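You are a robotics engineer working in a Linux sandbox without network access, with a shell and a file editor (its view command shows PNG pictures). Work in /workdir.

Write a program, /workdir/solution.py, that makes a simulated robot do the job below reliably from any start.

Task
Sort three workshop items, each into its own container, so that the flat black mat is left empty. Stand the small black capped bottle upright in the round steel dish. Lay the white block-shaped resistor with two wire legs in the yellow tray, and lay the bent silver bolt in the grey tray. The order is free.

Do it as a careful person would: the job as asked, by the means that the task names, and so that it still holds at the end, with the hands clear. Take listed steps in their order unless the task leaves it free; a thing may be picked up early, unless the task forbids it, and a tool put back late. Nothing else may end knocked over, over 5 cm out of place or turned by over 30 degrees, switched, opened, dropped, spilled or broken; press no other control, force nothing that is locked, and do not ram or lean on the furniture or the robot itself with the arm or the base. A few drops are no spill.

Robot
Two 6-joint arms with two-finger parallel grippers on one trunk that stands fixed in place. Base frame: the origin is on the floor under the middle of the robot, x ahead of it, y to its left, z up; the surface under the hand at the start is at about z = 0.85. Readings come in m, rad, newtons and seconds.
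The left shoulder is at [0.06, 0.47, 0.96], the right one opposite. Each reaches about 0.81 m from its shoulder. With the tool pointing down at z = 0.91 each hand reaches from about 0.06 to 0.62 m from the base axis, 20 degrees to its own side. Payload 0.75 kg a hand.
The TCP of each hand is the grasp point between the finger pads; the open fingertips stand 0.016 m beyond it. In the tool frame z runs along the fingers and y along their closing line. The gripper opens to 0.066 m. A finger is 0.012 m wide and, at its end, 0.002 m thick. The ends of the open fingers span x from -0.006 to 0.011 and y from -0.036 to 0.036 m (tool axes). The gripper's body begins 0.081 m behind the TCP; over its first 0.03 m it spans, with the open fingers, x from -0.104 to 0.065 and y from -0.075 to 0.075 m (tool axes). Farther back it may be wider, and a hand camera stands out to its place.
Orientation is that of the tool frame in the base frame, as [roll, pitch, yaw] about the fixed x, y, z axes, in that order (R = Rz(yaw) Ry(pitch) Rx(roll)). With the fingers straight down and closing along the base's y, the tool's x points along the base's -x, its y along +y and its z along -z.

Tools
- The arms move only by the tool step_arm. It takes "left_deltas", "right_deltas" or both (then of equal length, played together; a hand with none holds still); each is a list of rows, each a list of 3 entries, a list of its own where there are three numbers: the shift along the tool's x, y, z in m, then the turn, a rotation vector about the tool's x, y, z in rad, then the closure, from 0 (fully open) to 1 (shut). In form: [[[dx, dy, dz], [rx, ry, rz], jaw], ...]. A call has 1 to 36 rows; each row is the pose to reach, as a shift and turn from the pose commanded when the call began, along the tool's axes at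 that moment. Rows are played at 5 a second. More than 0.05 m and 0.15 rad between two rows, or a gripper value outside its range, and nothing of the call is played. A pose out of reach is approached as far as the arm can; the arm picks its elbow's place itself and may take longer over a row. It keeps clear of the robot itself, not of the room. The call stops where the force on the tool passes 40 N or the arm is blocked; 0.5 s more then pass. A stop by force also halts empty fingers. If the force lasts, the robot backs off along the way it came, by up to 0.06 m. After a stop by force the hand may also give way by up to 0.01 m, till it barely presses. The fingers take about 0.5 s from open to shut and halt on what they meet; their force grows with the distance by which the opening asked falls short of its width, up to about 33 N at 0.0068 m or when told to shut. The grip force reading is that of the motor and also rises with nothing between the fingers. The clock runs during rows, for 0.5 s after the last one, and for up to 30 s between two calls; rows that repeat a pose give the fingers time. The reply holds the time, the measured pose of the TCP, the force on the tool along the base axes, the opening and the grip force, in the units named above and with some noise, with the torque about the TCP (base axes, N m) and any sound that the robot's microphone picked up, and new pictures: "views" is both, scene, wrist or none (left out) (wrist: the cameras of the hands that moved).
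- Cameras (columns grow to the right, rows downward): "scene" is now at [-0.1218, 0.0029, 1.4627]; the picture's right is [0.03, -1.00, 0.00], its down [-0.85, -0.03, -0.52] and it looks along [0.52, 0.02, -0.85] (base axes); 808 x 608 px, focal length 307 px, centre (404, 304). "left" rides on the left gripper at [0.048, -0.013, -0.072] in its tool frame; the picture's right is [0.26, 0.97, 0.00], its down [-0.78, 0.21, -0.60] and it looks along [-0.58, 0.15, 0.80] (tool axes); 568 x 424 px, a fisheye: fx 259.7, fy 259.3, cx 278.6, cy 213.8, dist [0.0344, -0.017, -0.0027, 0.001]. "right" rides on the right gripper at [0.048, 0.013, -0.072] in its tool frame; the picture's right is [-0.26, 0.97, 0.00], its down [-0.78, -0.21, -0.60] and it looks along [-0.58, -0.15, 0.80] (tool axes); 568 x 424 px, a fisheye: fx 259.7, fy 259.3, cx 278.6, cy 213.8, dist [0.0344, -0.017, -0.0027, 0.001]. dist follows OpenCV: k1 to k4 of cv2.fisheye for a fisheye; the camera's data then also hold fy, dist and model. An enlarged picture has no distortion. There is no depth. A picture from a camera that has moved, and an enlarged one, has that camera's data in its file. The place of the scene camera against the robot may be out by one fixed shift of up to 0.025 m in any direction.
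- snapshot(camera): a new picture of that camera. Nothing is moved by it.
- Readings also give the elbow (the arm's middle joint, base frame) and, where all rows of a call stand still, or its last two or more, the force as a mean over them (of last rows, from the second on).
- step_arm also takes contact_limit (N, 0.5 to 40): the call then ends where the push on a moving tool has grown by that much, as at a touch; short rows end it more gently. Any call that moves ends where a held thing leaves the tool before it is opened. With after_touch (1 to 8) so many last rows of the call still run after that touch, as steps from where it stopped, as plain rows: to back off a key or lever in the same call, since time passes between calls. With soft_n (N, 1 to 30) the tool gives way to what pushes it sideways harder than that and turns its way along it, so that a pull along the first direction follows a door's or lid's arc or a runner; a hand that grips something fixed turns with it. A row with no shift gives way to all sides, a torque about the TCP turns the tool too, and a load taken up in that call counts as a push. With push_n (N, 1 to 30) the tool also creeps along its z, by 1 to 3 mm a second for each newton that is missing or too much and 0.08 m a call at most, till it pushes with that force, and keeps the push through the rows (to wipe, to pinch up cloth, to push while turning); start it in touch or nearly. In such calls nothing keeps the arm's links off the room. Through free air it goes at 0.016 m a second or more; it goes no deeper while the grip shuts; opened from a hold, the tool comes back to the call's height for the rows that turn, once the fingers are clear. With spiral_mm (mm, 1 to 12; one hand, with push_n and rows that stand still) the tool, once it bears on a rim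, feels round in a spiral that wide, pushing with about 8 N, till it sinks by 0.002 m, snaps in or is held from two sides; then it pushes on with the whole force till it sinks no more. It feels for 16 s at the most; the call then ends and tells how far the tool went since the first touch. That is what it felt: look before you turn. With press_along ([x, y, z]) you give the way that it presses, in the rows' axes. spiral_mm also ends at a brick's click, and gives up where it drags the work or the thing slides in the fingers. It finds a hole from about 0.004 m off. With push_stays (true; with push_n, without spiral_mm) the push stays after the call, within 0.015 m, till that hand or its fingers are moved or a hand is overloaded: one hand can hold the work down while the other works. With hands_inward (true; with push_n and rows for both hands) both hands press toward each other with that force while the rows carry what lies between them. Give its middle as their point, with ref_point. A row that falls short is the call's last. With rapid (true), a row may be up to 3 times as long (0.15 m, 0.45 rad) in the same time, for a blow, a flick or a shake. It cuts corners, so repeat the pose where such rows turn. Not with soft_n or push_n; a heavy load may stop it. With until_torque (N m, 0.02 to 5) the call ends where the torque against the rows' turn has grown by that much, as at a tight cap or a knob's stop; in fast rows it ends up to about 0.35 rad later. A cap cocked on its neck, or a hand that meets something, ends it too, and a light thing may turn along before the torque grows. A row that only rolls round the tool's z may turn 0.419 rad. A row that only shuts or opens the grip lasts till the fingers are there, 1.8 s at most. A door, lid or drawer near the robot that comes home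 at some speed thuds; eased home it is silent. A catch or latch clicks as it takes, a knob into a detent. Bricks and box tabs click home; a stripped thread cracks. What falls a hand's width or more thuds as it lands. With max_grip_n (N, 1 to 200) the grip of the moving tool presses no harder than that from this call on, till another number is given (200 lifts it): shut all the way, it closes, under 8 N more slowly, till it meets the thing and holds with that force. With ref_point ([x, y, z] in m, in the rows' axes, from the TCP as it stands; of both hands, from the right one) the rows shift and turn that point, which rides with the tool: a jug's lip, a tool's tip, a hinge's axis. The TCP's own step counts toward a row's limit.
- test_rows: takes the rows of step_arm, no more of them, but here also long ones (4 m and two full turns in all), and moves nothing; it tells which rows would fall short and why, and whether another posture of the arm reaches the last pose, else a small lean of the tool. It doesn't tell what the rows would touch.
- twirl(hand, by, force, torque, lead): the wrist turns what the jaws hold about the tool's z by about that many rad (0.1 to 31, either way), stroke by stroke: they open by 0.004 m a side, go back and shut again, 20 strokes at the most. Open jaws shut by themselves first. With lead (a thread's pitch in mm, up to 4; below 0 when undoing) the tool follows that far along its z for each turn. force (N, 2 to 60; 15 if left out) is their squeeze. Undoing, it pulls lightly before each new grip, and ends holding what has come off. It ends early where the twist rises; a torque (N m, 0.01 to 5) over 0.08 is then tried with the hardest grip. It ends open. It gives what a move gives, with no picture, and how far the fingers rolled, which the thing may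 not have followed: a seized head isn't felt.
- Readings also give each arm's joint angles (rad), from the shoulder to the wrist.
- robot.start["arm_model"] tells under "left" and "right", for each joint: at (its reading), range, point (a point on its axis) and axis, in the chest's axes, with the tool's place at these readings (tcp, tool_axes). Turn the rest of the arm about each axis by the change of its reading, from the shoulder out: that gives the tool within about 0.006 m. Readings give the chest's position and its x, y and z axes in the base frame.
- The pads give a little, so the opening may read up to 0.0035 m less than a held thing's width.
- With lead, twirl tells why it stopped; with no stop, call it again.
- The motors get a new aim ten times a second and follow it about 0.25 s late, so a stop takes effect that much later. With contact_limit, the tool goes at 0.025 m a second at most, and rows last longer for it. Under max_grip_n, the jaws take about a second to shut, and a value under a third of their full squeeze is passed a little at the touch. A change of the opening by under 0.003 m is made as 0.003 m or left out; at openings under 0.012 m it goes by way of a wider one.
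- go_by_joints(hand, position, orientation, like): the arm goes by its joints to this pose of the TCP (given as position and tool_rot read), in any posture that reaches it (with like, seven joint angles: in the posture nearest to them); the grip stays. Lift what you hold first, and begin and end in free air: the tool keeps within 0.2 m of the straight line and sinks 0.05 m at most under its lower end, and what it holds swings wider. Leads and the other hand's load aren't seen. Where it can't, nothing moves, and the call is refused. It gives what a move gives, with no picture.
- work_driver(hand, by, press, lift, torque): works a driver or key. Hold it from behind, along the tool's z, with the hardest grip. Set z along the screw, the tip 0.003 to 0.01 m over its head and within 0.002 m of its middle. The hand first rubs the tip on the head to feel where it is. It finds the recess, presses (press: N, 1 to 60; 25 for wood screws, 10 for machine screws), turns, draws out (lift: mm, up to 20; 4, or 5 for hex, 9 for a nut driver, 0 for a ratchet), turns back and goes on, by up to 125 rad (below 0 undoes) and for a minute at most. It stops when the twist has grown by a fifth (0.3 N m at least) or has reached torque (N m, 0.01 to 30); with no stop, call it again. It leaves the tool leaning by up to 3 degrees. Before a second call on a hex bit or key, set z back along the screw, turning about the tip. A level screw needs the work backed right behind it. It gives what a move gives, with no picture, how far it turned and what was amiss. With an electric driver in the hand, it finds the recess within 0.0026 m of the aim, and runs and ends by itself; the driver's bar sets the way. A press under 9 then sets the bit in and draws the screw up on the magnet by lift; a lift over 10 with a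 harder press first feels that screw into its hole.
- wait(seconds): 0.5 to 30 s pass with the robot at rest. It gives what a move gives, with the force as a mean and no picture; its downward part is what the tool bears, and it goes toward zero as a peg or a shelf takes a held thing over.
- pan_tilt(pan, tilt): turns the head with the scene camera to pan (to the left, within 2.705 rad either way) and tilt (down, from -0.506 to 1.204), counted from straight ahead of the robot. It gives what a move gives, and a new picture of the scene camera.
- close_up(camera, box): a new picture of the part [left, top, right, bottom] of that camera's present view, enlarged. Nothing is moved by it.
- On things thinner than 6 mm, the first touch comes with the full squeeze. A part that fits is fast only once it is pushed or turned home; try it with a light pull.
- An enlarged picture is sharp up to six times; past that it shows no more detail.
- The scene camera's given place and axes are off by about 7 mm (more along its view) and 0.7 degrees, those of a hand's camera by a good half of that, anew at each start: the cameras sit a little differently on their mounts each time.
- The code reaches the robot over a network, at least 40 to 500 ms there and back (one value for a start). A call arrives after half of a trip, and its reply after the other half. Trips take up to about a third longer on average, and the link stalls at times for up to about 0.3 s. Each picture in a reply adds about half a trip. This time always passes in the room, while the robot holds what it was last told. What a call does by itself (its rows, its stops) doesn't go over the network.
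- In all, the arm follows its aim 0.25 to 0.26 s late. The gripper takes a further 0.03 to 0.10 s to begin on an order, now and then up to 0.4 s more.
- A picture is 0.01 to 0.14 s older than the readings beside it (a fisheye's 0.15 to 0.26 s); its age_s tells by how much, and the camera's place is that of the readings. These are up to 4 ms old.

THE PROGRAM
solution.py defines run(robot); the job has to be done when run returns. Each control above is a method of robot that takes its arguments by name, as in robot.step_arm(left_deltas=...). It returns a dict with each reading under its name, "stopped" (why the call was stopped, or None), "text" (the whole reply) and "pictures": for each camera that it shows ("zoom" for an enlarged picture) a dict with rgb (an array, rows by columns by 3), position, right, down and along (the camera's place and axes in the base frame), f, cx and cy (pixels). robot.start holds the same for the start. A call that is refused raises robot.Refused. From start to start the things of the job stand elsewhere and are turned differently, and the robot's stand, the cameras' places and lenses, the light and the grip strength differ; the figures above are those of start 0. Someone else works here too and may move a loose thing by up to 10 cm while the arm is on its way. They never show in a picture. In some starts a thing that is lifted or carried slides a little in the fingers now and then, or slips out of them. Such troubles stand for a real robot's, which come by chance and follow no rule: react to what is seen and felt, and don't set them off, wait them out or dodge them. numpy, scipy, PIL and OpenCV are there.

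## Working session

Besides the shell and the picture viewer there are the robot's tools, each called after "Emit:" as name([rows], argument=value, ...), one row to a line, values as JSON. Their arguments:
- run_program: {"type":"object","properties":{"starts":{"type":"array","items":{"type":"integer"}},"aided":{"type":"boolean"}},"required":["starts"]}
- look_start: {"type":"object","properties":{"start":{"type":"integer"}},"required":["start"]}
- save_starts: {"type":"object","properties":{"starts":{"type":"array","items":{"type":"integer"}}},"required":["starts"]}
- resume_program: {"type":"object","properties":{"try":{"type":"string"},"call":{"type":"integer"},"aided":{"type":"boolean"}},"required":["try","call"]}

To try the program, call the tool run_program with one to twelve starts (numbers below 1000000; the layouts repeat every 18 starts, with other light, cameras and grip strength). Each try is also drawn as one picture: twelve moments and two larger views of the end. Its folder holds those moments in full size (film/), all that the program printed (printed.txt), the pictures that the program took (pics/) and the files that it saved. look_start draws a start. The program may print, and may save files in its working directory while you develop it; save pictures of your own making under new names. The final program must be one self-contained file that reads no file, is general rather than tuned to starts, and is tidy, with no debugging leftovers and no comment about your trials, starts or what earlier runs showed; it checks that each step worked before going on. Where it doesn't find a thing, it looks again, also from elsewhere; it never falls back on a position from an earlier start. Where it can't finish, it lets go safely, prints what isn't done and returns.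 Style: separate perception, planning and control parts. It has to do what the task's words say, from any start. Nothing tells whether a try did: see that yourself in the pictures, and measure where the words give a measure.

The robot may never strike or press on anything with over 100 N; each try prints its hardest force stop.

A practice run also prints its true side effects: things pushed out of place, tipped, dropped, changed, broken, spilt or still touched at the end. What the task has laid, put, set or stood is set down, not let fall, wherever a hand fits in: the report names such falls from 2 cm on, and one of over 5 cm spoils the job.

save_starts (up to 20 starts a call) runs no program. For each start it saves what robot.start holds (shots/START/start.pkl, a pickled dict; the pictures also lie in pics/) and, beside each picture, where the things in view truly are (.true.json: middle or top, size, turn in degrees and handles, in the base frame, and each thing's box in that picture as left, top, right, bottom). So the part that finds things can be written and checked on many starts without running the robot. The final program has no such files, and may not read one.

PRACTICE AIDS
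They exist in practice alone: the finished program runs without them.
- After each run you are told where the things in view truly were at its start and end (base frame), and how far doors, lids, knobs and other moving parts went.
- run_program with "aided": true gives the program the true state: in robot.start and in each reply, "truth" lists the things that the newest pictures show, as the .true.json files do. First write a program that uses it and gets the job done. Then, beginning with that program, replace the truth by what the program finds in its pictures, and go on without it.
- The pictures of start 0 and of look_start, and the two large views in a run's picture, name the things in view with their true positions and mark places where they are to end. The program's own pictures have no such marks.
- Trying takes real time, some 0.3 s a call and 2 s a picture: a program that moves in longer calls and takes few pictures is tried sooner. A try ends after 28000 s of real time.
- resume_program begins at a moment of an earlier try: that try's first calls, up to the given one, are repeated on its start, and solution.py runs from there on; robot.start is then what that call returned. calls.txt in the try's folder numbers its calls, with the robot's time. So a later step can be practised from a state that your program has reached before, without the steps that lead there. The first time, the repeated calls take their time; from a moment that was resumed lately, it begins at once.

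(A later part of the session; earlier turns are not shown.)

View /tmp/a.png

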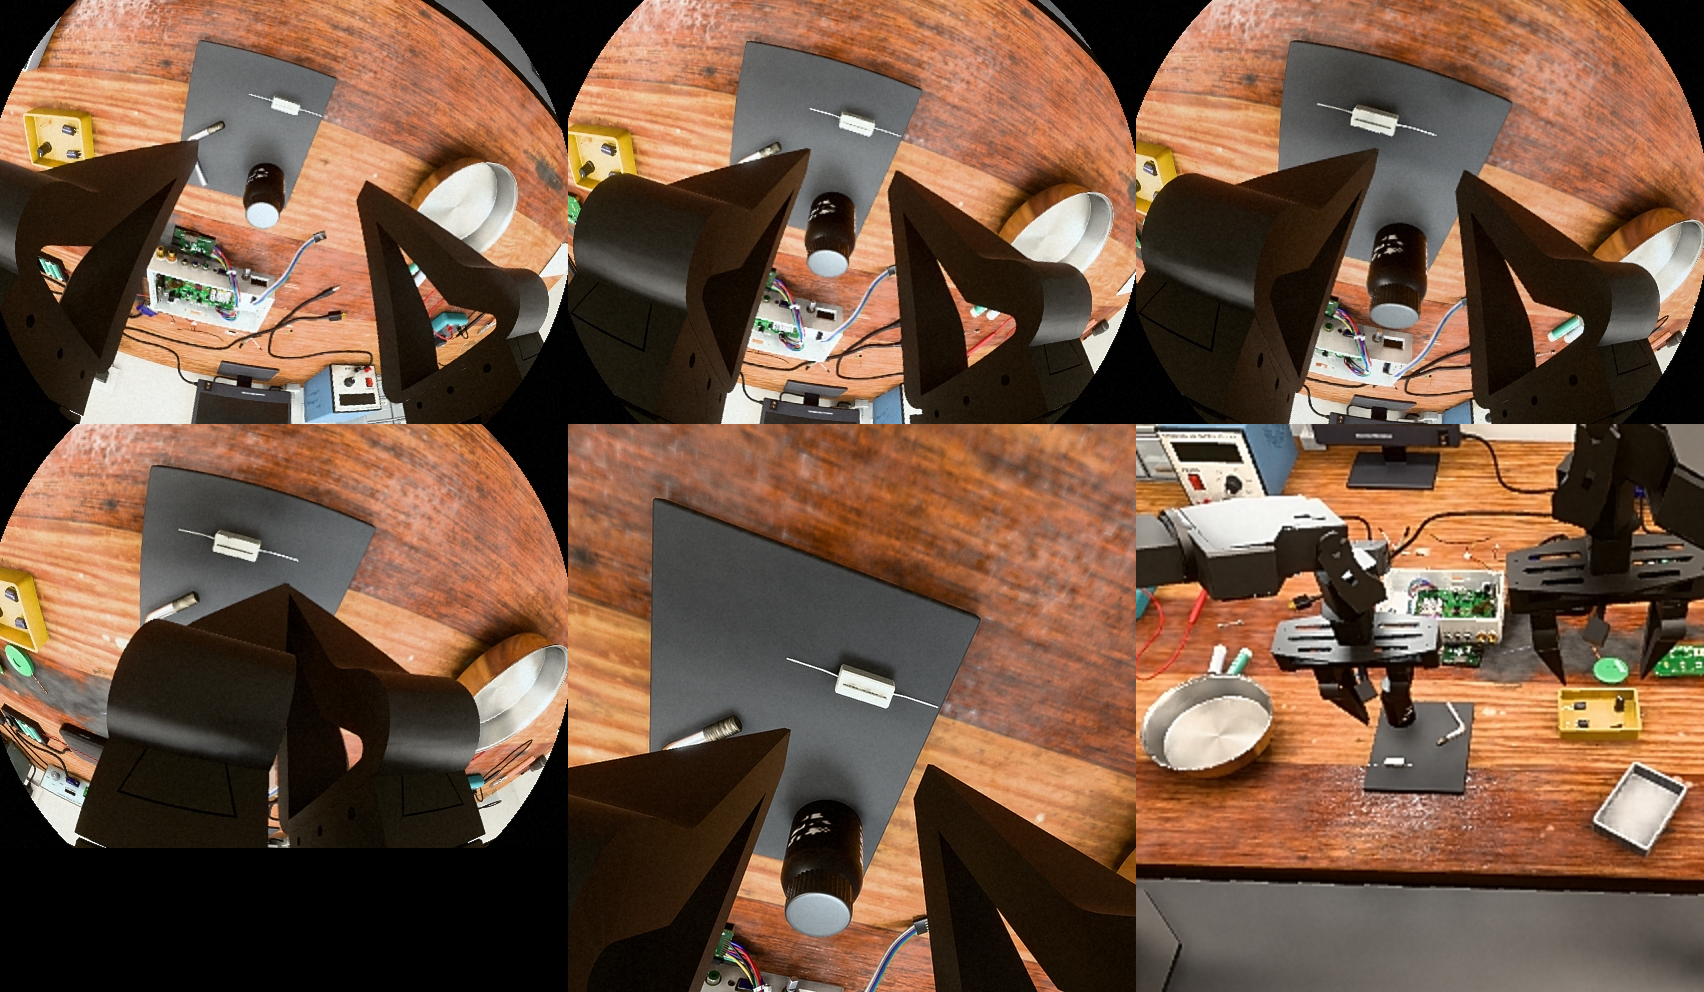

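```bash
mkdir -p /workdir/dev; cd /workdir; cat > dev/kin.py <<'E'
import numpy as np
from scipy.spatial.transform import Rotation as Rot
def rotv(v): return Rot.from_rotvec(v).as_matrix()
def rvec(R): return Rot.from_matrix(R).as_rotvec()
def eul(e): return Rot.from_euler('xyz',e).as_matrix()
DOWN=np.diag([-1.,1,-1])
ACT=[0,1,3,4,5,6]
class Kin:
    def __init__(s,start,hand):
        m=start['arm_model'][hand]; c=np.array(start['chest position'])
        s.at=np.array(m['at'])[ACT]; s.pt=np.array(m['point'])[ACT]+c; s.ax=np.array(m['axis'])[ACT]
        s.ax/=np.linalg.norm(s.ax,axis=1)[:,None]
        s.rng=np.array(m['range'])[ACT]
        s.tcp=np.array(m['tcp'])+c; s.R=Rot.from_matrix(np.array(m['tool_axes']).T).as_matrix()
    def fk(s,q,jac=False):
        R=np.eye(3); t=np.zeros(3); A=[];P=[]
        for j in range(6):
            A.append(R@s.ax[j]); P.append(R@s.pt[j]+t)
            Rj=rotv(s.ax[j]*(q[j]-s.at[j])); t=t+R@(s.pt[j]-Rj@s.pt[j]); R=R@Rj
        p=R@s.tcp+t; Rt=R@s.R
        if not jac: return p,Rt
        A=np.array(A);P=np.array(P)
        return p,Rt,np.vstack([np.cross(A,p-P).T,A.T])
    def ik(s,p,R,q0):
        q=np.array(q0,float)
        for i in range(60):
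            pp,RR,J=s.fk(q,True); e=np.r_[p-pp,0.2*rvec(R@RR.T)]; J[3:]*=0.2
            if np.linalg.norm(e)<1e-5: break
            d=np.linalg.solve(J.T@J+1e-5*np.eye(6),J.T@e); q+=d*min(1,0.3/np.abs(d).max())
        return q,np.linalg.norm(e)
E
cat > dev/exp1.py <<'E'
import pickle
def proj(p,X):
    d=np.asarray(X)-p['position']
    return np.array([p['cx']+p['f']*d@p['right']/(d@p['along']), p['cy']+p['f']*d@p['down']/(d@p['along'])])
LOG=[]
class Arm:
    def __init__(s,robot,hand):
        s.robot=robot;s.hand=hand;st=robot.start
        s.p=np.array(st[hand+'_position']);s.R=eul(st[hand+'_tool_rot']);s.jaw=0
    def go(s,p,R=None,jaw=None,views='wrist',step=0.03,hold=2,tag='',**kw):
        R=s.R if R is None else R; jaw=s.jaw if jaw is None else jaw
        d=s.R.T@(np.array(p)-s.p); w=rvec(s.R.T@R)
        n=max(1,int(np.ceil(max(np.linalg.norm(d)/step,np.linalg.norm(w)/0.13))))
        rows=[[list(d*(i+1)/n),list(w*(i+1)/n),jaw] for i in range(n)]; rows+=[rows[-1]]*hold
        a={s.hand+'_deltas':rows}
        if views!='none': a['views']=views
        r=s.robot.step_arm(**a,**kw); s.p=np.array(p,float); s.R=R; s.jaw=jaw
        r['cmd']=(s.hand,s.p,s.R,tag); LOG.append(r)
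        if r['stopped']: print(tag,r['stopped'])
        return r
def orient(yaw,lean=(0,0)):
    return rotv([-lean[1]*-1,-lean[0],0])@rotv([0,0,yaw])@DOWN
def run(robot):
    s=robot.start; LOG.append(s)
    T={}
    for t in s['truth']: T[t['name']]=np.array(t.get('centre',t.get('top')))
    L=Arm(robot,'left');Rr=Arm(robot,'right')
    L.go([L.p[0],L.p[1],1.10],DOWN,views='none'); L.go([0.27,0.52,1.12],DOWN)
    Rr.go([Rr.p[0],Rr.p[1],1.10],DOWN,views='none'); Rr.go([0.27,-0.52,1.12],DOWN)
    r=robot.pan_tilt(pan=0.0,tilt=0.9); LOG.append(r); p=r['pictures']['scene']
    M=T['flux bottle']-[0.04,0.03,0]
    for cy in (-0.25,0,0.25):
        u=proj(p,[M[0],M[1]+cy,0.85]); w=p['f']*0.3; h=w*0.75
        LOG.append(robot.close_up(camera='scene',box=[int(u[0]-w),int(u[1]-h),int(u[0]+w),int(u[1]+h)]))
    u=proj(p,[M[0],M[1],0.85]); w=p['f']*0.66; h=w*0.75
    LOG.append(robot.close_up(camera='scene',box=[int(u[0]-w),int(u[1]-h),int(u[0]+w),int(u[1]+h)]))
    rng=np.random.default_rng(1)
    def reach(arm,P,yaw):
        sh=np.array([0.06,0.47 if arm.hand=='left' else -0.47,0.96]); u=(P-sh)[:2]; u/=np.linalg.norm(u)
        for a in np.radians(np.arange(0,40,2)):
            R=orient(yaw,u*a)
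            if np.linalg.norm(P-0.2*R[:,2]-sh)<0.585: break
        return R
    for arm,places in ((L,[('dish',0),('flux bottle',-0.5)]),(Rr,[('scrap tray',0.3),('parts tray',-1.0),('bent bolt',1.2)])):
        for n,yaw in places:
            P=T[n].copy()
            zs=(1.03,0.98,0.95) if n in('flux bottle','dish','bent bolt') else (1.0,0.95,0.91)
            P[2]=zs[0]; R=reach(arm,P,yaw)
            for z in zs:
                P[2]=z; arm.go(P,R,jaw=0 if z==zs[0] else 0.6,tag=n)
            for k in range(6):
                arm.go(P+rng.normal(size=3)*[0.006,0.006,0.003]+[0,0,0.004],R,views='wrist' if k%3==2 else 'none',tag='jit')
            r=robot.wait(seconds=2); r['cmd']=(arm.hand,arm.p,arm.R,'wait'); LOG.append(r)
            P[2]=1.03; arm.go(P,R,tag='up')
        arm.go([0.27,0.52 if arm is L else -0.52,1.12],DOWN,jaw=0)
    pickle.dump(LOG,open('log.pkl','wb'))
E
cat dev/kin.py dev/exp1.py > solution.py
python3 - <<'E'
import pickle,numpy as np,sys
sys.path.insert(0,'dev'); from kin import *
for i in range(18):
    s=pickle.load(open(f'shots/{i}/start.pkl','rb'))
    o=''
    for h in ['left','right']:
        R=eul(s[h+'_tool_rot']);p=s['pictures'][h]
        o+=f" {h} {np.round(R.T@(p['position']-s[h+'_position'])*1000,1)} {np.round(R.T@p['along'],3)} f {p['f']} {p['cx']} {p['cy']} {p['dist'][0]}"
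    if i<8: print(i,o)
from PIL import Image
W=Image.new('RGB',(568*3,424*2))
for j,i in enumerate([1,3,6,8,12,15]): W.paste(Image.open(f'shots/{i}/pics/000_right.png'),((j%3)*568,(j//3)*424))
W.save('/tmp/a.png')
E
```

```text
0  left [ 48.5 -12.9 -73.6] [-0.577  0.152  0.802] f 259.7 278.6 213.8 0.0344 right [ 49.6  12.3 -71.8] [-0.576 -0.155  0.803] f 259.7 278.6 213.8 0.0344
1  left [ 47.8 -12.7 -73.3] [-0.576  0.153  0.803] f 259.7 278.6 213.8 0.0344 right [ 47.2  12.8 -72.2] [-0.575 -0.153  0.804] f 259.7 278.6 213.8 0.0344
2  left [ 48.2 -13.2 -73.2] [-0.578  0.154  0.802] f 259.7 278.6 213.8 0.0344 right [ 48.2  11.7 -71.8] [-0.578 -0.151  0.802] f 259.7 278.6 213.8 0.0344
3  left [ 48.5 -12.9 -73. ] [-0.576  0.154  0.803] f 259.7 278.6 213.8 0.0344 right [ 49.1  13.  -71.9] [-0.575 -0.151  0.804] f 259.7 278.6 213.8 0.0344
4  left [ 48.1 -12.2 -73.3] [-0.576  0.153  0.803] f 259.7 278.6 213.8 0.0344 right [ 47.3  13.1 -72.2] [-0.577 -0.152  0.803] f 259.7 278.6 213.8 0.0344
5  left [ 48.6 -13.  -73.4] [-0.577  0.152  0.802] f 259.7 278.6 213.8 0.0344 right [ 49.1  12.6 -72. ] [-0.577 -0.152  0.802] f 259.7 278.6 213.8 0.0344
6  left [ 48.2 -12.1 -73.6] [-0.576  0.153  0.803] f 259.7 278.6 213.8 0.0344 right [ 47.8  14.  -72. ] [-0.576 -0.153  0.803] f 259.7 278.6 213.8 0.0344
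7  left [ 48.1 -12.4 -73.2] [-0.578  0.153  0.802] f 259.7 278.6 213.8 0.0344 right [ 48.9  14.  -72. ] [-0.578 -0.153  0.801] f 259.7 278.6 213.8 0.0344
```

Emit:
run_program(starts=[4,1], aided=true)

```text
start 4: the program ran to its end; ended at 123 s after 66 calls; force stops 0; side effects: none; picture: runs/003_start4/film.png
truly, at the start (base frame, m): flux bottle middle [0.5, -0.02, 0.887], turned -90.0 degrees; dish top [0.427, 0.204, 0.864], turned -87.0 degrees; power resistor middle [0.425, -0.025, 0.863], turned -90.0 degrees; parts tray top [0.502, -0.242, 0.852], turned 82.0 degrees; bent bolt middle [0.45, -0.085, 0.863], turned -90.0 degrees; scrap tray top [0.39, -0.306, 0.852], turned -62.0 degrees; case lid middle [0.465, 0.68, 0.853], turned -78.0 degrees; scrap tray middle [0.39, -0.306, 0.86], turned -62.0 degrees; control knob middle [0.491, -0.212, 0.86], turned 82.0 degrees; capacitor middle [0.483, -0.27, 0.857], turned 87.0 degrees; parts tray middle [0.502, -0.242, 0.86], turned 82.0 degrees; flux bottle cap middle [0.5, -0.02, 0.911], turned -90.0 degrees; capacitor middle [0.511, -0.272, 0.857], turned 74.0 degrees; new carbon filter middle [0.46, -0.05, 0.854], turned -90.0 degrees; stubby screwdriver middle [0.67, 0.74, 0.866], turned 10.0 degrees; small pliers middle [0.689, 0.634, 0.856], turned -15.0 degrees
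truly, at the end (base frame, m): flux bottle middle [0.493, -0.015, 0.887], turned -89.0 degrees; dish top [0.427, 0.204, 0.864], turned -87.0 degrees; power resistor middle [0.425, -0.025, 0.863], turned -90.0 degrees; parts tray top [0.502, -0.242, 0.852], turned 82.0 degrees; bent bolt middle [0.45, -0.085, 0.863], turned -90.0 degrees; scrap tray top [0.39, -0.306, 0.852], turned -62.0 degrees; scrap tray middle [0.39, -0.306, 0.86], turned -62.0 degrees; case lid middle [0.465, 0.68, 0.853], turned -78.0 degrees; board brush middle [0.466, -0.69, 0.858], turned -10.0 degrees; brass wool middle [0.588, -0.585, 0.871], slid to -0.0 (shut 0.0, open 0.012); brass wool pot middle [0.588, -0.585, 0.865], turned -90.0 degrees; capacitor middle [0.483, -0.27, 0.857], turned 87.0 degrees; capacitor middle [0.511, -0.272, 0.857], turned 74.0 degrees; steel parts dish middle [0.427, 0.204, 0.871], turned -87.0 degrees; parts tray middle [0.502, -0.242, 0.86], turned 82.0 degrees; spliced wire middle [0.57, -0.722, 0.852], turned -82.0 degrees
truly, parts that move: output board turns from 0 (shut) to 40 (open) degrees: 0 at the start, 0 to 0 on the way, 0 at the end; brass wool slides from 0 (shut) to 12 (open) mm: -0 at the start, -0 to -0 on the way, -0 at the end; ribbon cable turns from 0 (shut) to 40 (open) degrees: -0 at the start, -0 to -0 on the way, -0 at the end; ribbon cable turns from 0 (shut) to 40 (open) degrees: -0 at the start, -0 to -0 on the way, -0 at the end; ribbon cable turns from 0 (shut) to 40 (open) degrees: 0 at the start, 0 to 0 on the way, 0 at the end; wire loom turns from 0 (shut) to 40 (open) degrees: 0 at the start, 0 to 0 on the way, 0 at the end; wire loom turns from 0 (shut) to 40 (open) degrees: 0 at the start, 0 to 0 on the way, 0 at the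 end; wire loom turns from 0 (shut) to 40 (open) degrees: -0 at the start, -0 to -0 on the way, -0 at the end

start 1: the program ran to its end; ended at 117 s after 66 calls; force stops 0; side effects: none; picture: runs/003_start1/film.png
truly, at the start (base frame, m): flux bottle middle [0.4, 0.03, 0.887], turned -90.0 degrees; dish top [0.338, 0.227, 0.864], turned -79.0 degrees; power resistor middle [0.309, -0.025, 0.863], turned 78.0 degrees; parts tray top [0.397, -0.223, 0.852], turned -103.0 degrees; bent bolt middle [0.384, -0.03, 0.863], turned 109.0 degrees; scrap tray top [0.294, -0.272, 0.852], turned 92.0 degrees; flux bottle cap middle [0.4, 0.03, 0.911], turned -90.0 degrees; new carbon filter middle [0.36, 0.0, 0.854], turned -90.0 degrees; steel parts dish middle [0.338, 0.227, 0.871], turned -79.0 degrees; ribbon cable middle [0.51, 0.062, 0.911], turned to -0.0 degrees (shut 0.0, open 40.0); ribbon cable middle [0.469, 0.1, 0.866], turned to -0.0 degrees (shut 0.0, open 40.0); scrap tray middle [0.294, -0.272, 0.86], turned 92.0 degrees; brass standoff middle [0.376, -0.243, 0.854], turned -83.0 degrees; capacitor middle [0.391, -0.193, 0.857], turned -111.0 degrees; parts tray middle [0.397, -0.223, 0.86], turned -103.0 degrees; control knob middle [0.405, -0.254, 0.86], turned -103.0 degrees
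truly, at the end (base frame, m): flux bottle middle [0.4, 0.03, 0.887], turned -90.0 degrees; dish top [0.338, 0.227, 0.864], turned -79.0 degrees; power resistor middle [0.309, -0.025, 0.863], turned 78.0 degrees; parts tray top [0.397, -0.223, 0.852], turned -103.0 degrees; bent bolt middle [0.384, -0.03, 0.863], turned 109.0 degrees; scrap tray top [0.294, -0.272, 0.852], turned 92.0 degrees; board brush middle [0.366, -0.64, 0.858], turned -10.0 degrees; brass wool middle [0.488, -0.535, 0.871], slid to -0.0 (shut 0.0, open 0.012); brass wool pot middle [0.488, -0.535, 0.865], turned -90.0 degrees; case lid middle [0.365, 0.73, 0.853], turned -78.0 degrees; scrap tray middle [0.294, -0.272, 0.86], turned 92.0 degrees; spliced wire middle [0.47, -0.671, 0.852], turned -82.0 degrees; probe lead middle [0.537, 0.545, 0.863]; probe lead middle [0.537, 0.395, 0.863]; solder dispenser middle [0.556, -0.405, 0.858], turned 10.0 degrees; steel parts dish middle [0.338, 0.227, 0.871], turned -79.0 degrees
truly, parts that move: ribbon cable turns from 0 (shut) to 40 (open) degrees: -0 at the start, -0 to -0 on the way, -0 at the end; ribbon cable turns from 0 (shut) to 40 (open) degrees: -0 at the start, -0 to -0 on the way, -0 at the end; brass wool slides from 0 (shut) to 12 (open) mm: -0 at the start, -0 to -0 on the way, -0 at the end; ribbon cable turns from 0 (shut) to 40 (open) degrees: 0 at the start, 0 to 0 on the way, 0 at the end; wire loom turns from 0 (shut) to 40 (open) degrees: 0 at the start, 0 to 0 on the way, 0 at the end; wire loom turns from 0 (shut) to 40 (open) degrees: 0 at the start, 0 to 0 on the way, 0 at the end; wire loom turns from 0 (shut) to 40 (open) degrees: -0 at the start, -0 to -0 on the way, -0 at the end; wire loom turns from 0 (shut)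 to 40 (open) degrees: 0 at the start, 0 to 0 on the way, 0 at the end
```

View /tmp/a.png

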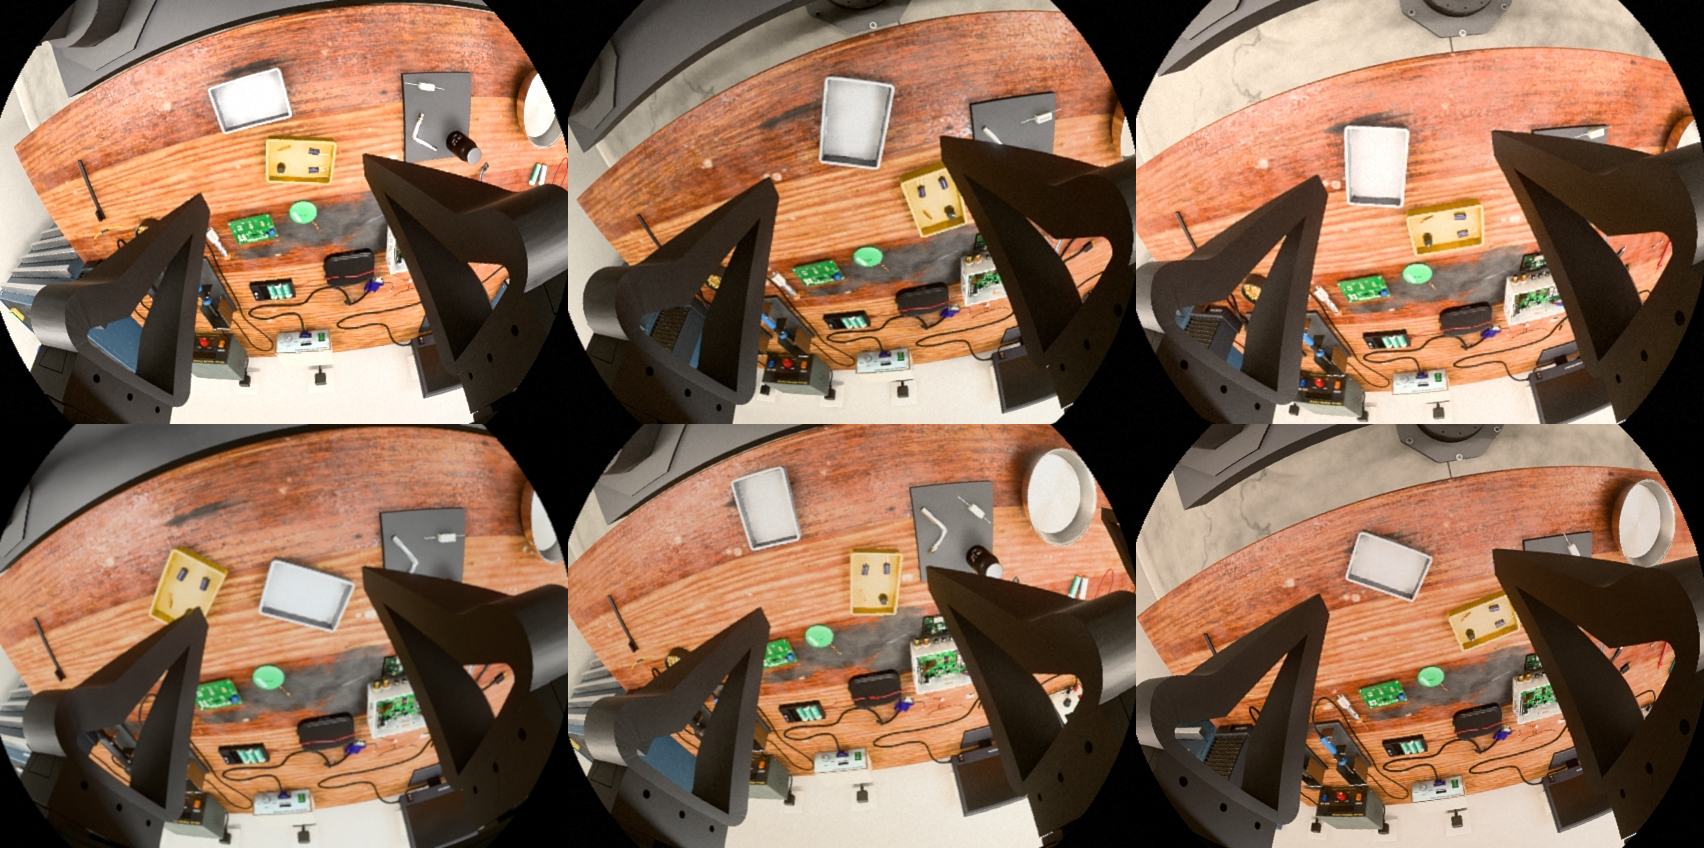

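```bash
cd /workdir; cat > dev/an1.py <<'E'
import pickle,numpy as np,sys
sys.path.insert(0,'dev'); from kin import *
np.set_printoptions(suppress=True,linewidth=200)
LOG=pickle.load(open(sys.argv[1]+'/log.pkl','rb')); s=LOG[0]
K={h:Kin(s,h) for h in('left','right')}
prev={h:np.array(s[h+'_joint angles'])[ACT] for h in K}
for i,r in enumerate(LOG):
    if 'cmd' not in r: continue
    h,p,R,tag=r['cmd']; q=np.array(r[h+'_joint angles'])[ACT]
    pm=np.array(r[h+'_position']);Rm=eul(r[h+'_tool_rot'])
    pf,Rf=K[h].fk(q)
    qm,_=K[h].ik(pm,Rm,q); qc,e=K[h].ik(p,R,q)
    b=[t['centre'] for t in r.get('truth',[]) if t['name']=='flux bottle']
    print(i,h[0],tag[:6].ljust(6),'lean%2.0f'%np.degrees(np.arccos(-R[2,2])),'err',np.round((pm-p)*1e3,1),'fk',np.round((pf-pm)*1e3,1),'lag',np.round((qc-qm)*1e3).astype(int),'dq',np.round((q-prev[h])*1e3).astype(int),'F',np.round(r[h+'_mean force']).astype(int),b if 'pictures' in r and r['pictures'] else '')
    prev[h]=q
E
python3 dev/an1.py runs/003_start4 | head -52
python3 - <<'E'
import pickle,numpy as np
from PIL import Image
LOG=pickle.load(open('runs/003_start4/log.pkl','rb'))
ims=[r['pictures'][r['cmd'][0]]['rgb'] for r in LOG if 'cmd' in r and r['pictures'] and r['cmd'][3] not in('jit','up','')]
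W=Image.new('RGB',(426*4,318*4))
for j,im in enumerate(ims[:16]): W.paste(Image.fromarray(im).resize((426,318)),((j%4)*426,(j//4)*318))
W.paste(Image.fromarray(LOG[9]['pictures']['zoom']['rgb']).resize((426,318)),(426*3,318*3))
W.save('/tmp/a.png')
E
```

```text
1 l        lean 0 err [ 0.9  0.5 -6.8] fk [-0.3  0.3  0.1] lag [  0 -14  -5   0   0   0] dq [   0    0 -141    0  125    0] F [ -4  -3 -10] 
2 l        lean 0 err [ 3.5  1.1 -0.7] fk [-0.3  0.1  0.3] lag [  0 -11   6   2   6   0] dq [ 340 -480  389    0   72  338] F [11  4  8] [[0.5, -0.02, 0.887]]
3 r        lean 0 err [ 1.7  2.2 -6.3] fk [ 0.3 -0.3 -0.2] lag [ -1 -20   3   1  -3   0] dq [  0   0 107   2 -94   0] F [10 12  7] 
4 r        lean 0 err [ 0.9  0.  -4.8] fk [-0.1 -0.2  0.1] lag [ 11  -9 -10 -13   4   8] dq [-1106  -470   391    14    73 -1102] F [-1  1 -8] [[0.5, -0.02, 0.887]]
10 l dish   lean 0 err [-1.6  3.2 -3.2] fk [ 0.2 -0.3  0.3] lag [ -3   8 -22  15   9  -3] dq [ 864  763 -557  -12 -201  864] F [-15  12  -9] [[0.5, -0.02, 0.887]]
11 l dish   lean 0 err [0.9 1.4 2.6] fk [-0.2 -0.1  0.1] lag [-3  2  6 16 -8 -2] dq [   0   16  124    0 -146    0] F [ 3 -3  6] [[0.5, -0.02, 0.887]]
12 l dish   lean 0 err [1.3 1.1 2.7] fk [-0.2 -0.2 -0.1] lag [-2  2  7 14 -7 -2] dq [  0  21  70   0 -91   0] F [ 3 -3  7] [[0.5, -0.02, 0.887]]
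13 l jit    lean 0 err [ 0.1 -0.  -2.8] fk [ 0.5 -0.   0.4] lag [-6 -6 -1 14  2 -7] dq [-9  0  0  0  5 -5] F [-1  0  1] 
14 l jit    lean 0 err [  1.3   3.1 -15. ] fk [-0.1 -0.3  0.2] lag [  1 -36   3  14  -5   0] dq [  6   0  42   0 -10   5] F [ 17 -11   2] 
15 l jit    lean 0 err [ -2.    4.3 -12.6] fk [-0.4 -0.3 -0.6] lag [ -1 -17 -17  14   3  -3] dq [ 0  0 -5  0  1  0] F [-6  4 -7] [[0.5, -0.02, 0.887]]
16 l jit    lean 0 err [-1.8  3.6 -3.7] fk [-0.4 -0.1 -0.5] lag [ -2   2 -16  15   4  -4] dq [  0   0 -33   0  13   0] F [-14  11  -5] 
17 l jit    lean 0 err [ 0.8  2.5 -5.9] fk [-0.2  0.7 -0.2] lag [ -2 -12  -2  17  -1  -6] dq [  8   0  17  -2 -14  11] F [ 9 -5  5] 
18 l jit    lean 0 err [-3.2  2.4 -3.7] fk [-0.6 -0.2 -0.2] lag [ -7   5 -21  16   8  -9] dq [ -5   3 -14   0   5  -7] F [-16  10  -4] [[0.5, -0.02, 0.887]]
19 l wait   lean 0 err [-2.5  2.  -3.2] fk [-0.1  0.4  0.1] lag [ -6   4 -17  15   6 -10] dq [-2  0 -3  0  0 -2] F [-14  10  -4] 
20 l up     lean 0 err [  0.8   2.9 -20.3] fk [-0.1  0.   0.1] lag [ -1 -32 -20  15   6  -4] dq [   0   -3 -196    0  237    0] F [-1  1 -9] [[0.5, -0.02, 0.887]]
21 l flux b lean38 err [ -2.6   4.3 -10. ] fk [-0.8 -0.3  0.8] lag [ -5  11 -43  25   8 -10] dq [ 217  322 -443   -8 -563 -281] F [-19  21  -7] [[0.5, -0.02, 0.887]]
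22 l flux b lean38 err [-2.   1.7 -6.6] fk [-0.1 -0.  -0.5] lag [ -7  -1 -13  27  -2  -9] dq [   0    6  152    1 -165   -5] F [ 5 -6  6] [[0.5, -0.02, 0.887]]
23 l flux b lean38 err [-1.   0.5 -2.5] fk [-0.4 -0.1  0.5] lag [-6 -3  2 23 -8 -6] dq [  0  15  59   0 -80   0] F [ 3 -5  7] [[0.5, -0.02, 0.887]]
24 l jit    lean38 err [  1.    2.4 -10.6] fk [ 0.4 -0.2  1.1] lag [ -1 -14  -2  22  -4  -2] dq [ 3  0  9 -5 -2  7] F [ 9 -9  5] 
25 l jit    lean38 err [ -1.1  -1.7 -15.8] fk [ 0.2 -0.2  0.2] lag [ -8 -28   8  24  -5  -5] dq [ -8  -8  22   9  -7 -18] F [ 17 -21   6] 
26 l jit    lean38 err [ -0.7   4.  -10.3] fk [-0.4 -0.3 -0.6] lag [ -1  -5 -18  21   0  -3] dq [ 38   0  -3 -35   2  60] F [-14  19  -3] [[0.496, -0.021, 0.887]]
27 l jit    lean38 err [ -3.    1.  -11.7] fk [0.4 0.4 0.2] lag [ -8  -9 -15  28   2 -13] dq [-30   0  -2  26   0 -42] F [-5  4  1] 
28 l jit    lean38 err [ -3.2   2.2 -10.8] fk [-0.7 -0.8  0.2] lag [ -7  -2 -24  25   5  -9] dq [ -10   69 -122   12   51  -18] F [-20  21  -4] 
29 l jit    lean38 err [ -1.7  -0.5 -24. ] fk [-0.9 -0.7 -0.3] lag [ -7 -37   2  21  -4  -8] dq [-12  -5  37  13 -12 -15] F [ 19 -22   4] [[0.494, -0.017, 0.887]]
30 l wait   lean38 err [ -1.7   0.  -23.9] fk [-0.1 -0.1 -0.1] lag [ -6 -35   0  22  -4  -7] dq [-2 -2  3  0 -2 -2] F [ 18 -21   3] 
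31 l up     lean38 err [ -0.1   0.6 -39.2] fk [ 0.1  0.4 -0.7] lag [ -4 -45 -23  18   2  -3] dq [  19  -17 -174  -16  220   24] F [-1  2 -9] [[0.493, -0.015, 0.887]]
32 l        lean 0 err [ 1.9  0.3 -5.8] fk [-0.2  0.1 -0.2] lag [ -5 -11 -12   5   9  -2] dq [-1072 -1180  1036    14   754  -574] F [ 2  0 -9] [[0.493, -0.015, 0.887]]
33 r scrap  lean 0 err [-2.4 -2.6  1.1] fk [0.1 0.5 0.1] lag [  8  12 -11  -9   1   6] dq [ 700  479  -93   -5 -403  397] F [-11  -6  -3] [[0.493, -0.015, 0.887]]
34 r scrap  lean 0 err [2.2 0.1 4.9] fk [-0.3 -0.3  0.3] lag [ 7 10  4 -8  3  6] dq [   0   45  102    0 -161    0] F [2 0 6] [[0.493, -0.015, 0.887]]
35 r scrap  lean 0 err [1.  0.7 5.4] fk [ 0.2 -0.1 -0.1] lag [ 3 11  5 -8 -5  5] dq [   3   52   75    0 -124    1] F [1 0 6] [[0.493, -0.015, 0.887]]
36 r jit    lean 0 err [ 1.4  2.8 -3.8] fk [-0.5 -0.  -0.4] lag [ -1 -16   8  -8   2   1] dq [-15   0  19   0   0 -15] F [ 9  5 -1] 
37 r jit    lean 0 err [-2.4  0.2 -1.4] fk [-0.5  0.1 -0.3] lag [ 1  0 -6 -8 -1  3] dq [0 0 0 0 0 0] F [-5 -2 -2] 
38 r jit    lean 0 err [-1.1 -1.1 -2.8] fk [-0.1 -0.  -0.1] lag [ 5 -2 -7 -8  6  8] dq [ 0  0 -2  0  0  0] F [-5 -4 -3] [[0.493, -0.015, 0.887]]
39 r jit    lean 0 err [-1.6 -0.3  1. ] fk [-0.6  0.2 -0. ] lag [ 3  9 -9 -9  5  6] dq [ 17   0 -10   0   2  15] F [-11  -7  -3] 
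40 r jit    lean 0 err [-1.2 -1.   1.5] fk [-0.3  0.5 -0.4] lag [  5  11 -10  -8   6   7] dq [  7  11 -25   0  12   7] F [-12  -7  -2] 
41 r jit    lean 0 err [ 1.   0.3 -1.6] fk [-0.2 -0.1 -0.4] lag [ 4 -9  6 -8 -3  6] dq [ 7  0 21  0 -7  9] F [8 3 3] [[0.493, -0.015, 0.887]]
42 r wait   lean 0 err [ 0.5  0.3 -1.9] fk [-0.4  0.3  0.1] lag [ 4 -9  6 -8 -4  6] dq [ 2 -2  2  0 -1  0] F [8 3 1] 
43 r up     lean 0 err [  0.4   1.2 -10.2] fk [-0.1  0.   0. ] lag [  2 -24  -5  -8   3   0] dq [ -16  -85 -271    0  375  -10] F [ 1  1 -8] [[0.493, -0.015, 0.887]]
44 r parts  lean 0 err [-0.7 -2.6  1.3] fk [-0.4 -0.  -0.4] lag [  7  10 -13  -7   5   8] dq [  10  438 -577    0  112 1305] F [-19 -10  -7] [[0.493, -0.015, 0.887]]
45 r parts  lean 0 err [-0.3  0.3  6.5] fk [-0.2  0.7  0.4] lag [ 2 10  5 -8 -7  5] dq [   6   12  127    0 -147    4] F [3 0 6] [[0.493, -0.015, 0.887]]
46 r parts  lean 0 err [0.2 1.9 6.5] fk [-0.1 -0.   0.2] lag [ 0  8  9 -8 -9  3] dq [   1   31   84    0 -115    1] F [3 1 6] [[0.493, -0.015, 0.887]]
47 r jit    lean 0 err [-3.   2.9  2.3] fk [ 0.1 -0.2 -0.1] lag [-5  7 -4 -7 -3 -2] dq [-12   2 -11   0  17 -10] F [-18  -8  -3] 
48 r jit    lean 0 err [-0.5  2.3 -2.8] fk [-0.4 -0.2  0.5] lag [ -2 -11   9  -6  -6   1] dq [  0   0  28   0 -19   0] F [9 4 4] 
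49 r jit    lean 0 err [-0.8  0.6  1.8] fk [-0.6  0.2 -0.2] lag [ 1  4 -1 -7 -3  4] dq [ 14   5 -15   0   2  12] F [-17 -10  -2] [[0.493, -0.015, 0.887]]
50 r jit    lean 0 err [-0.1  0.7 -7.8] fk [-0.3  0.2  0.3] lag [  2 -21  10  -8  -6   5] dq [ 5  0 26  0 -9  5] F [13  6  2] 
51 r jit    lean 0 err [-1.4  0.9  1.6] fk [-0.1  0.2  0.1] lag [ 0  5 -3 -7 -1  5] dq [  0   9 -35   0   7  -1] F [-17  -9  -2] 
52 r jit    lean 0 err [-0.7 -0.3  1.5] fk [ 0.1 -0.1 -0.1] lag [ 3  5 -3 -7 -1  6] dq [  2   2 -16  -2  14   3] F [-18 -10  -2] [[0.493, -0.015, 0.887]]
53 r wait   lean 0 err [-0.4  0.1  1.7] fk [-0.2 -0.5 -0.8] lag [ 2  3  0 -7 -2  7] dq [ 0  2 -2  0  2  0] F [-16  -9  -2] 
54 r up     lean 0 err [ -1.9   2.5 -19.7] fk [-0.   0.2  0.3] lag [ -4 -25 -24  -6  10  -3] dq [  -5  -18 -293    0  349   -2] F [ 1  1 -7] [[0.493, -0.015, 0.887]]
55 r bent b lean10 err [ 0.3 -2.   3. ] fk [-0.2  0.   0.7] lag [ 3  4  3  1 -7  0] dq [  297    52  -157    -9  -108 -1899] F [-18 -18  -9] [[0.493, -0.015, 0.887]]
56 r bent b lean10 err [  0.8  -0.2 -10.7] fk [-0.1  0.   0. ] lag [  2 -22   5  -1  -4  -3] dq [   0    7  201    4 -184    2] F [15 14  4] [[0.493, -0.015, 0.887]]
57 r bent b lean10 err [ 1.3 -0.1 -5.6] fk [-0.3  0.2  0.7] lag [  2 -17  12  -2  -8  -3] dq [  0   0  82   0 -92   0] F [12 11  4] [[0.493, -0.015, 0.887]]Exception ignored on flushing sys.stdout:
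BrokenPipeError: [Errno 32] Broken pipe
```

View /tmp/a.png

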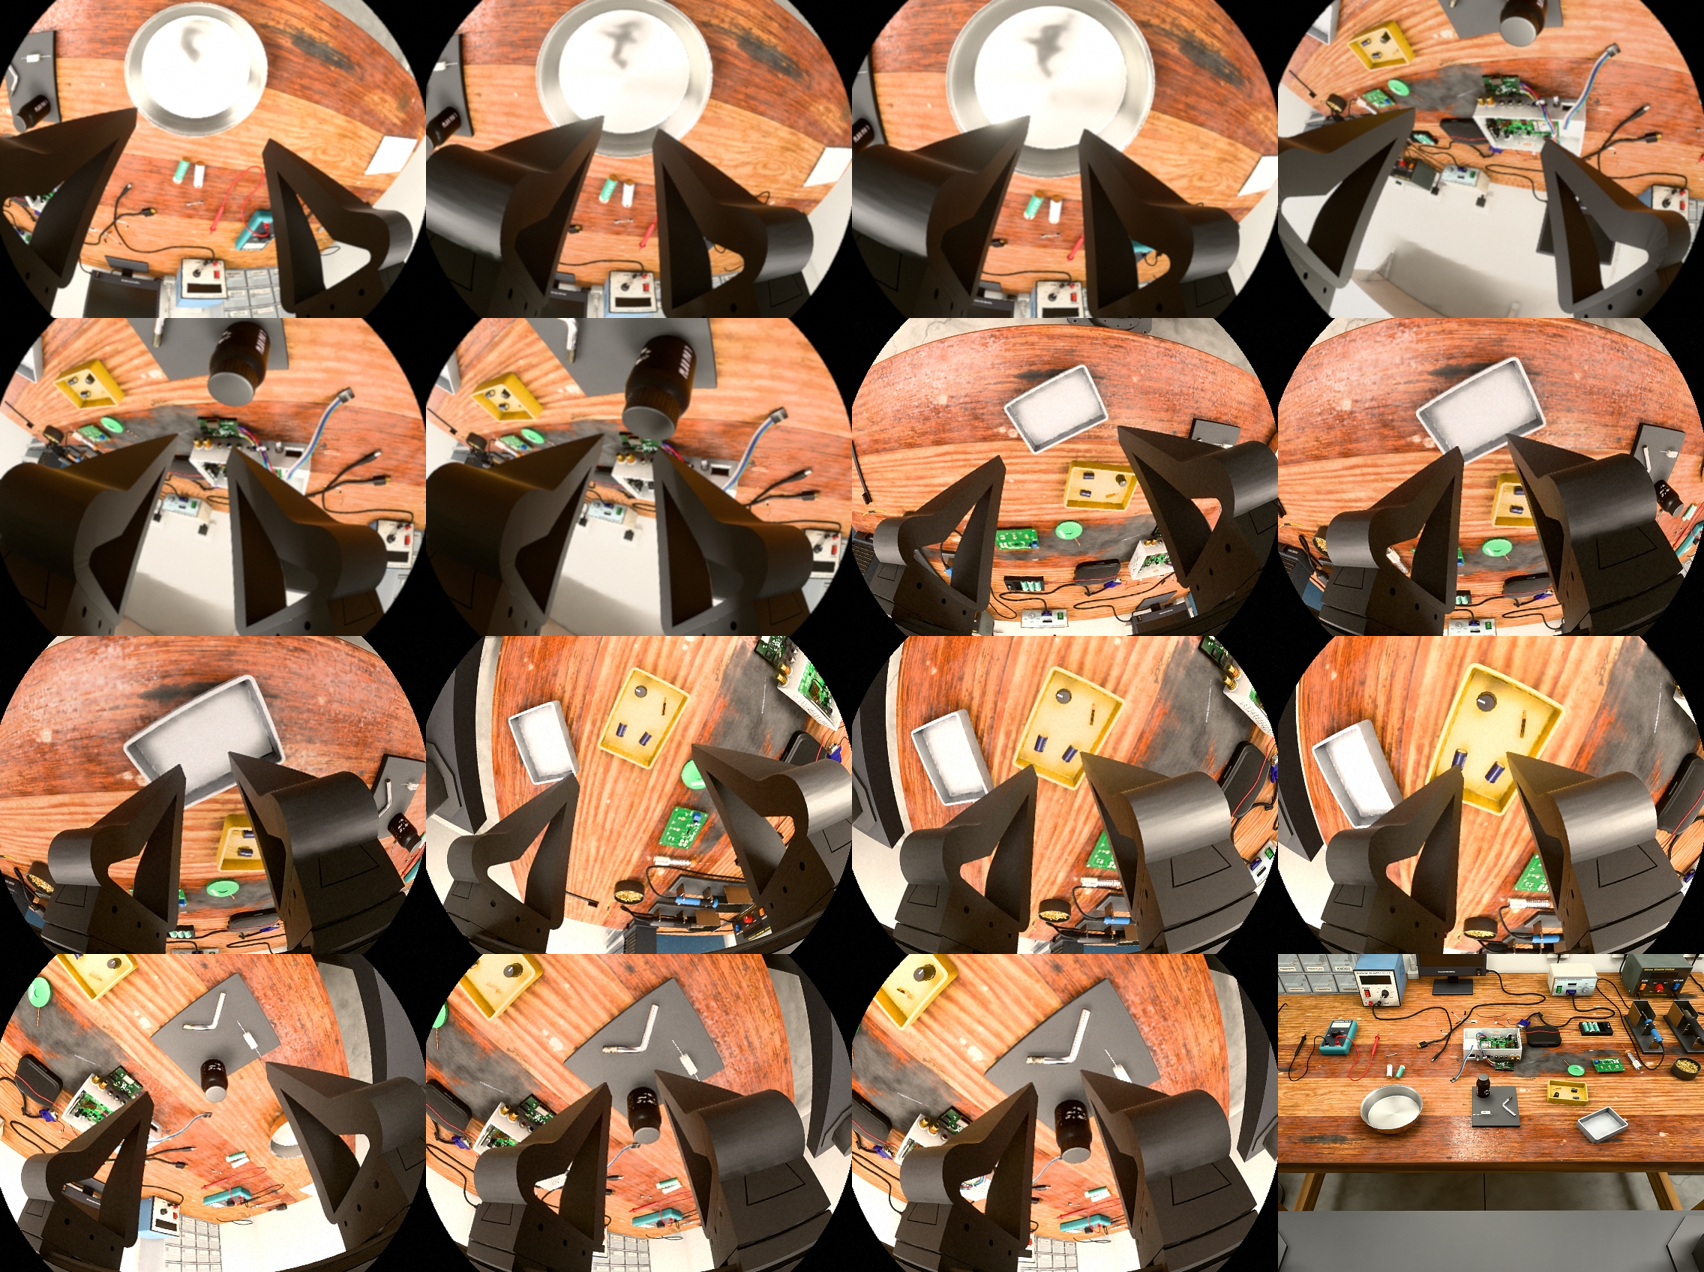

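```bash
cd /workdir; cat > dev/cam.py <<'E'
import numpy as np, cv2
from kin import *
class View:
    def __init__(s,p):
        s.rgb=p['rgb']; s.t=np.array(p['position'],float)
        s.R=Rot.from_matrix(np.array([p['right'],p['down'],p['along']]).T).as_matrix()
        s.f=np.array([p['f'],p.get('fy',p['f'])]); s.c=np.array([p['cx'],p['cy']]); s.dist=p.get('dist')
    def pix(s,C):
        if s.dist is None: return C[...,:2]/C[...,2:]*s.f+s.c
        r=np.maximum(np.hypot(C[...,0],C[...,1]),1e-9); th=np.arctan2(r,C[...,2]); t2=th*th; k=s.dist
        td=th*(1+t2*(k[0]+t2*(k[1]+t2*(k[2]+t2*k[3]))))
        return C[...,:2]*(td/r)[...,None]*s.f+s.c
    def project(s,X): return s.pix((np.asarray(X)-s.t)@s.R)
    def rays(s,uv):
        m=(np.asarray(uv,float)-s.c)/s.f
        if s.dist is None: d=np.concatenate([m,np.ones_like(m[...,:1])],-1); return d/np.linalg.norm(d,axis=-1,keepdims=True)
        td=np.maximum(np.linalg.norm(m,axis=-1),1e-9); th=td.copy(); k=s.dist
        for _ in range(8):
            t2=th*th; th=td/(1+t2*(k[0]+t2*(k[1]+t2*(k[2]+t2*k[3]))))
        return np.concatenate([m*(np.sin(th)/td)[...,None],np.cos(th)[...,None]],-1)
    def lift(s,uv,z):
        d=s.rays(uv)@s.R.T
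        return s.t+d*((z-s.t[2])/d[...,2])[...,None]
    def ortho(s,c,half,res,z):
        n=int(2*half/res); g=(np.arange(n)-(n-1)/2)*res
        X=np.stack(np.broadcast_arrays(c[0]-g[:,None],c[1]-g[None,:],z),-1)
        uv=s.project(X).astype(np.float32)
        return cv2.remap(s.rgb,uv[...,0],uv[...,1],cv2.INTER_LINEAR)
E
cd dev; python3 - <<'E'
import pickle
from cam import *
from PIL import Image
LOG=pickle.load(open('../runs/003_start4/log.pkl','rb'))
Z=[View(LOG[i]['pictures']['zoom']) for i in (6,7,8,9)]
rows=[]
for i,zi in((34,0),(57,1),(12,2)):
    r=LOG[i]; v=View(r['pictures'][r['cmd'][0]]); c=r['cmd'][1]
    rows.append(np.vstack([v.ortho(c,0.2,0.00075,0.85),Z[zi].ortho(c,0.2,0.00075,0.85)]))
Image.fromarray(np.hstack(rows)).save('/tmp/a.png')
E
```

```text
(no output)
```

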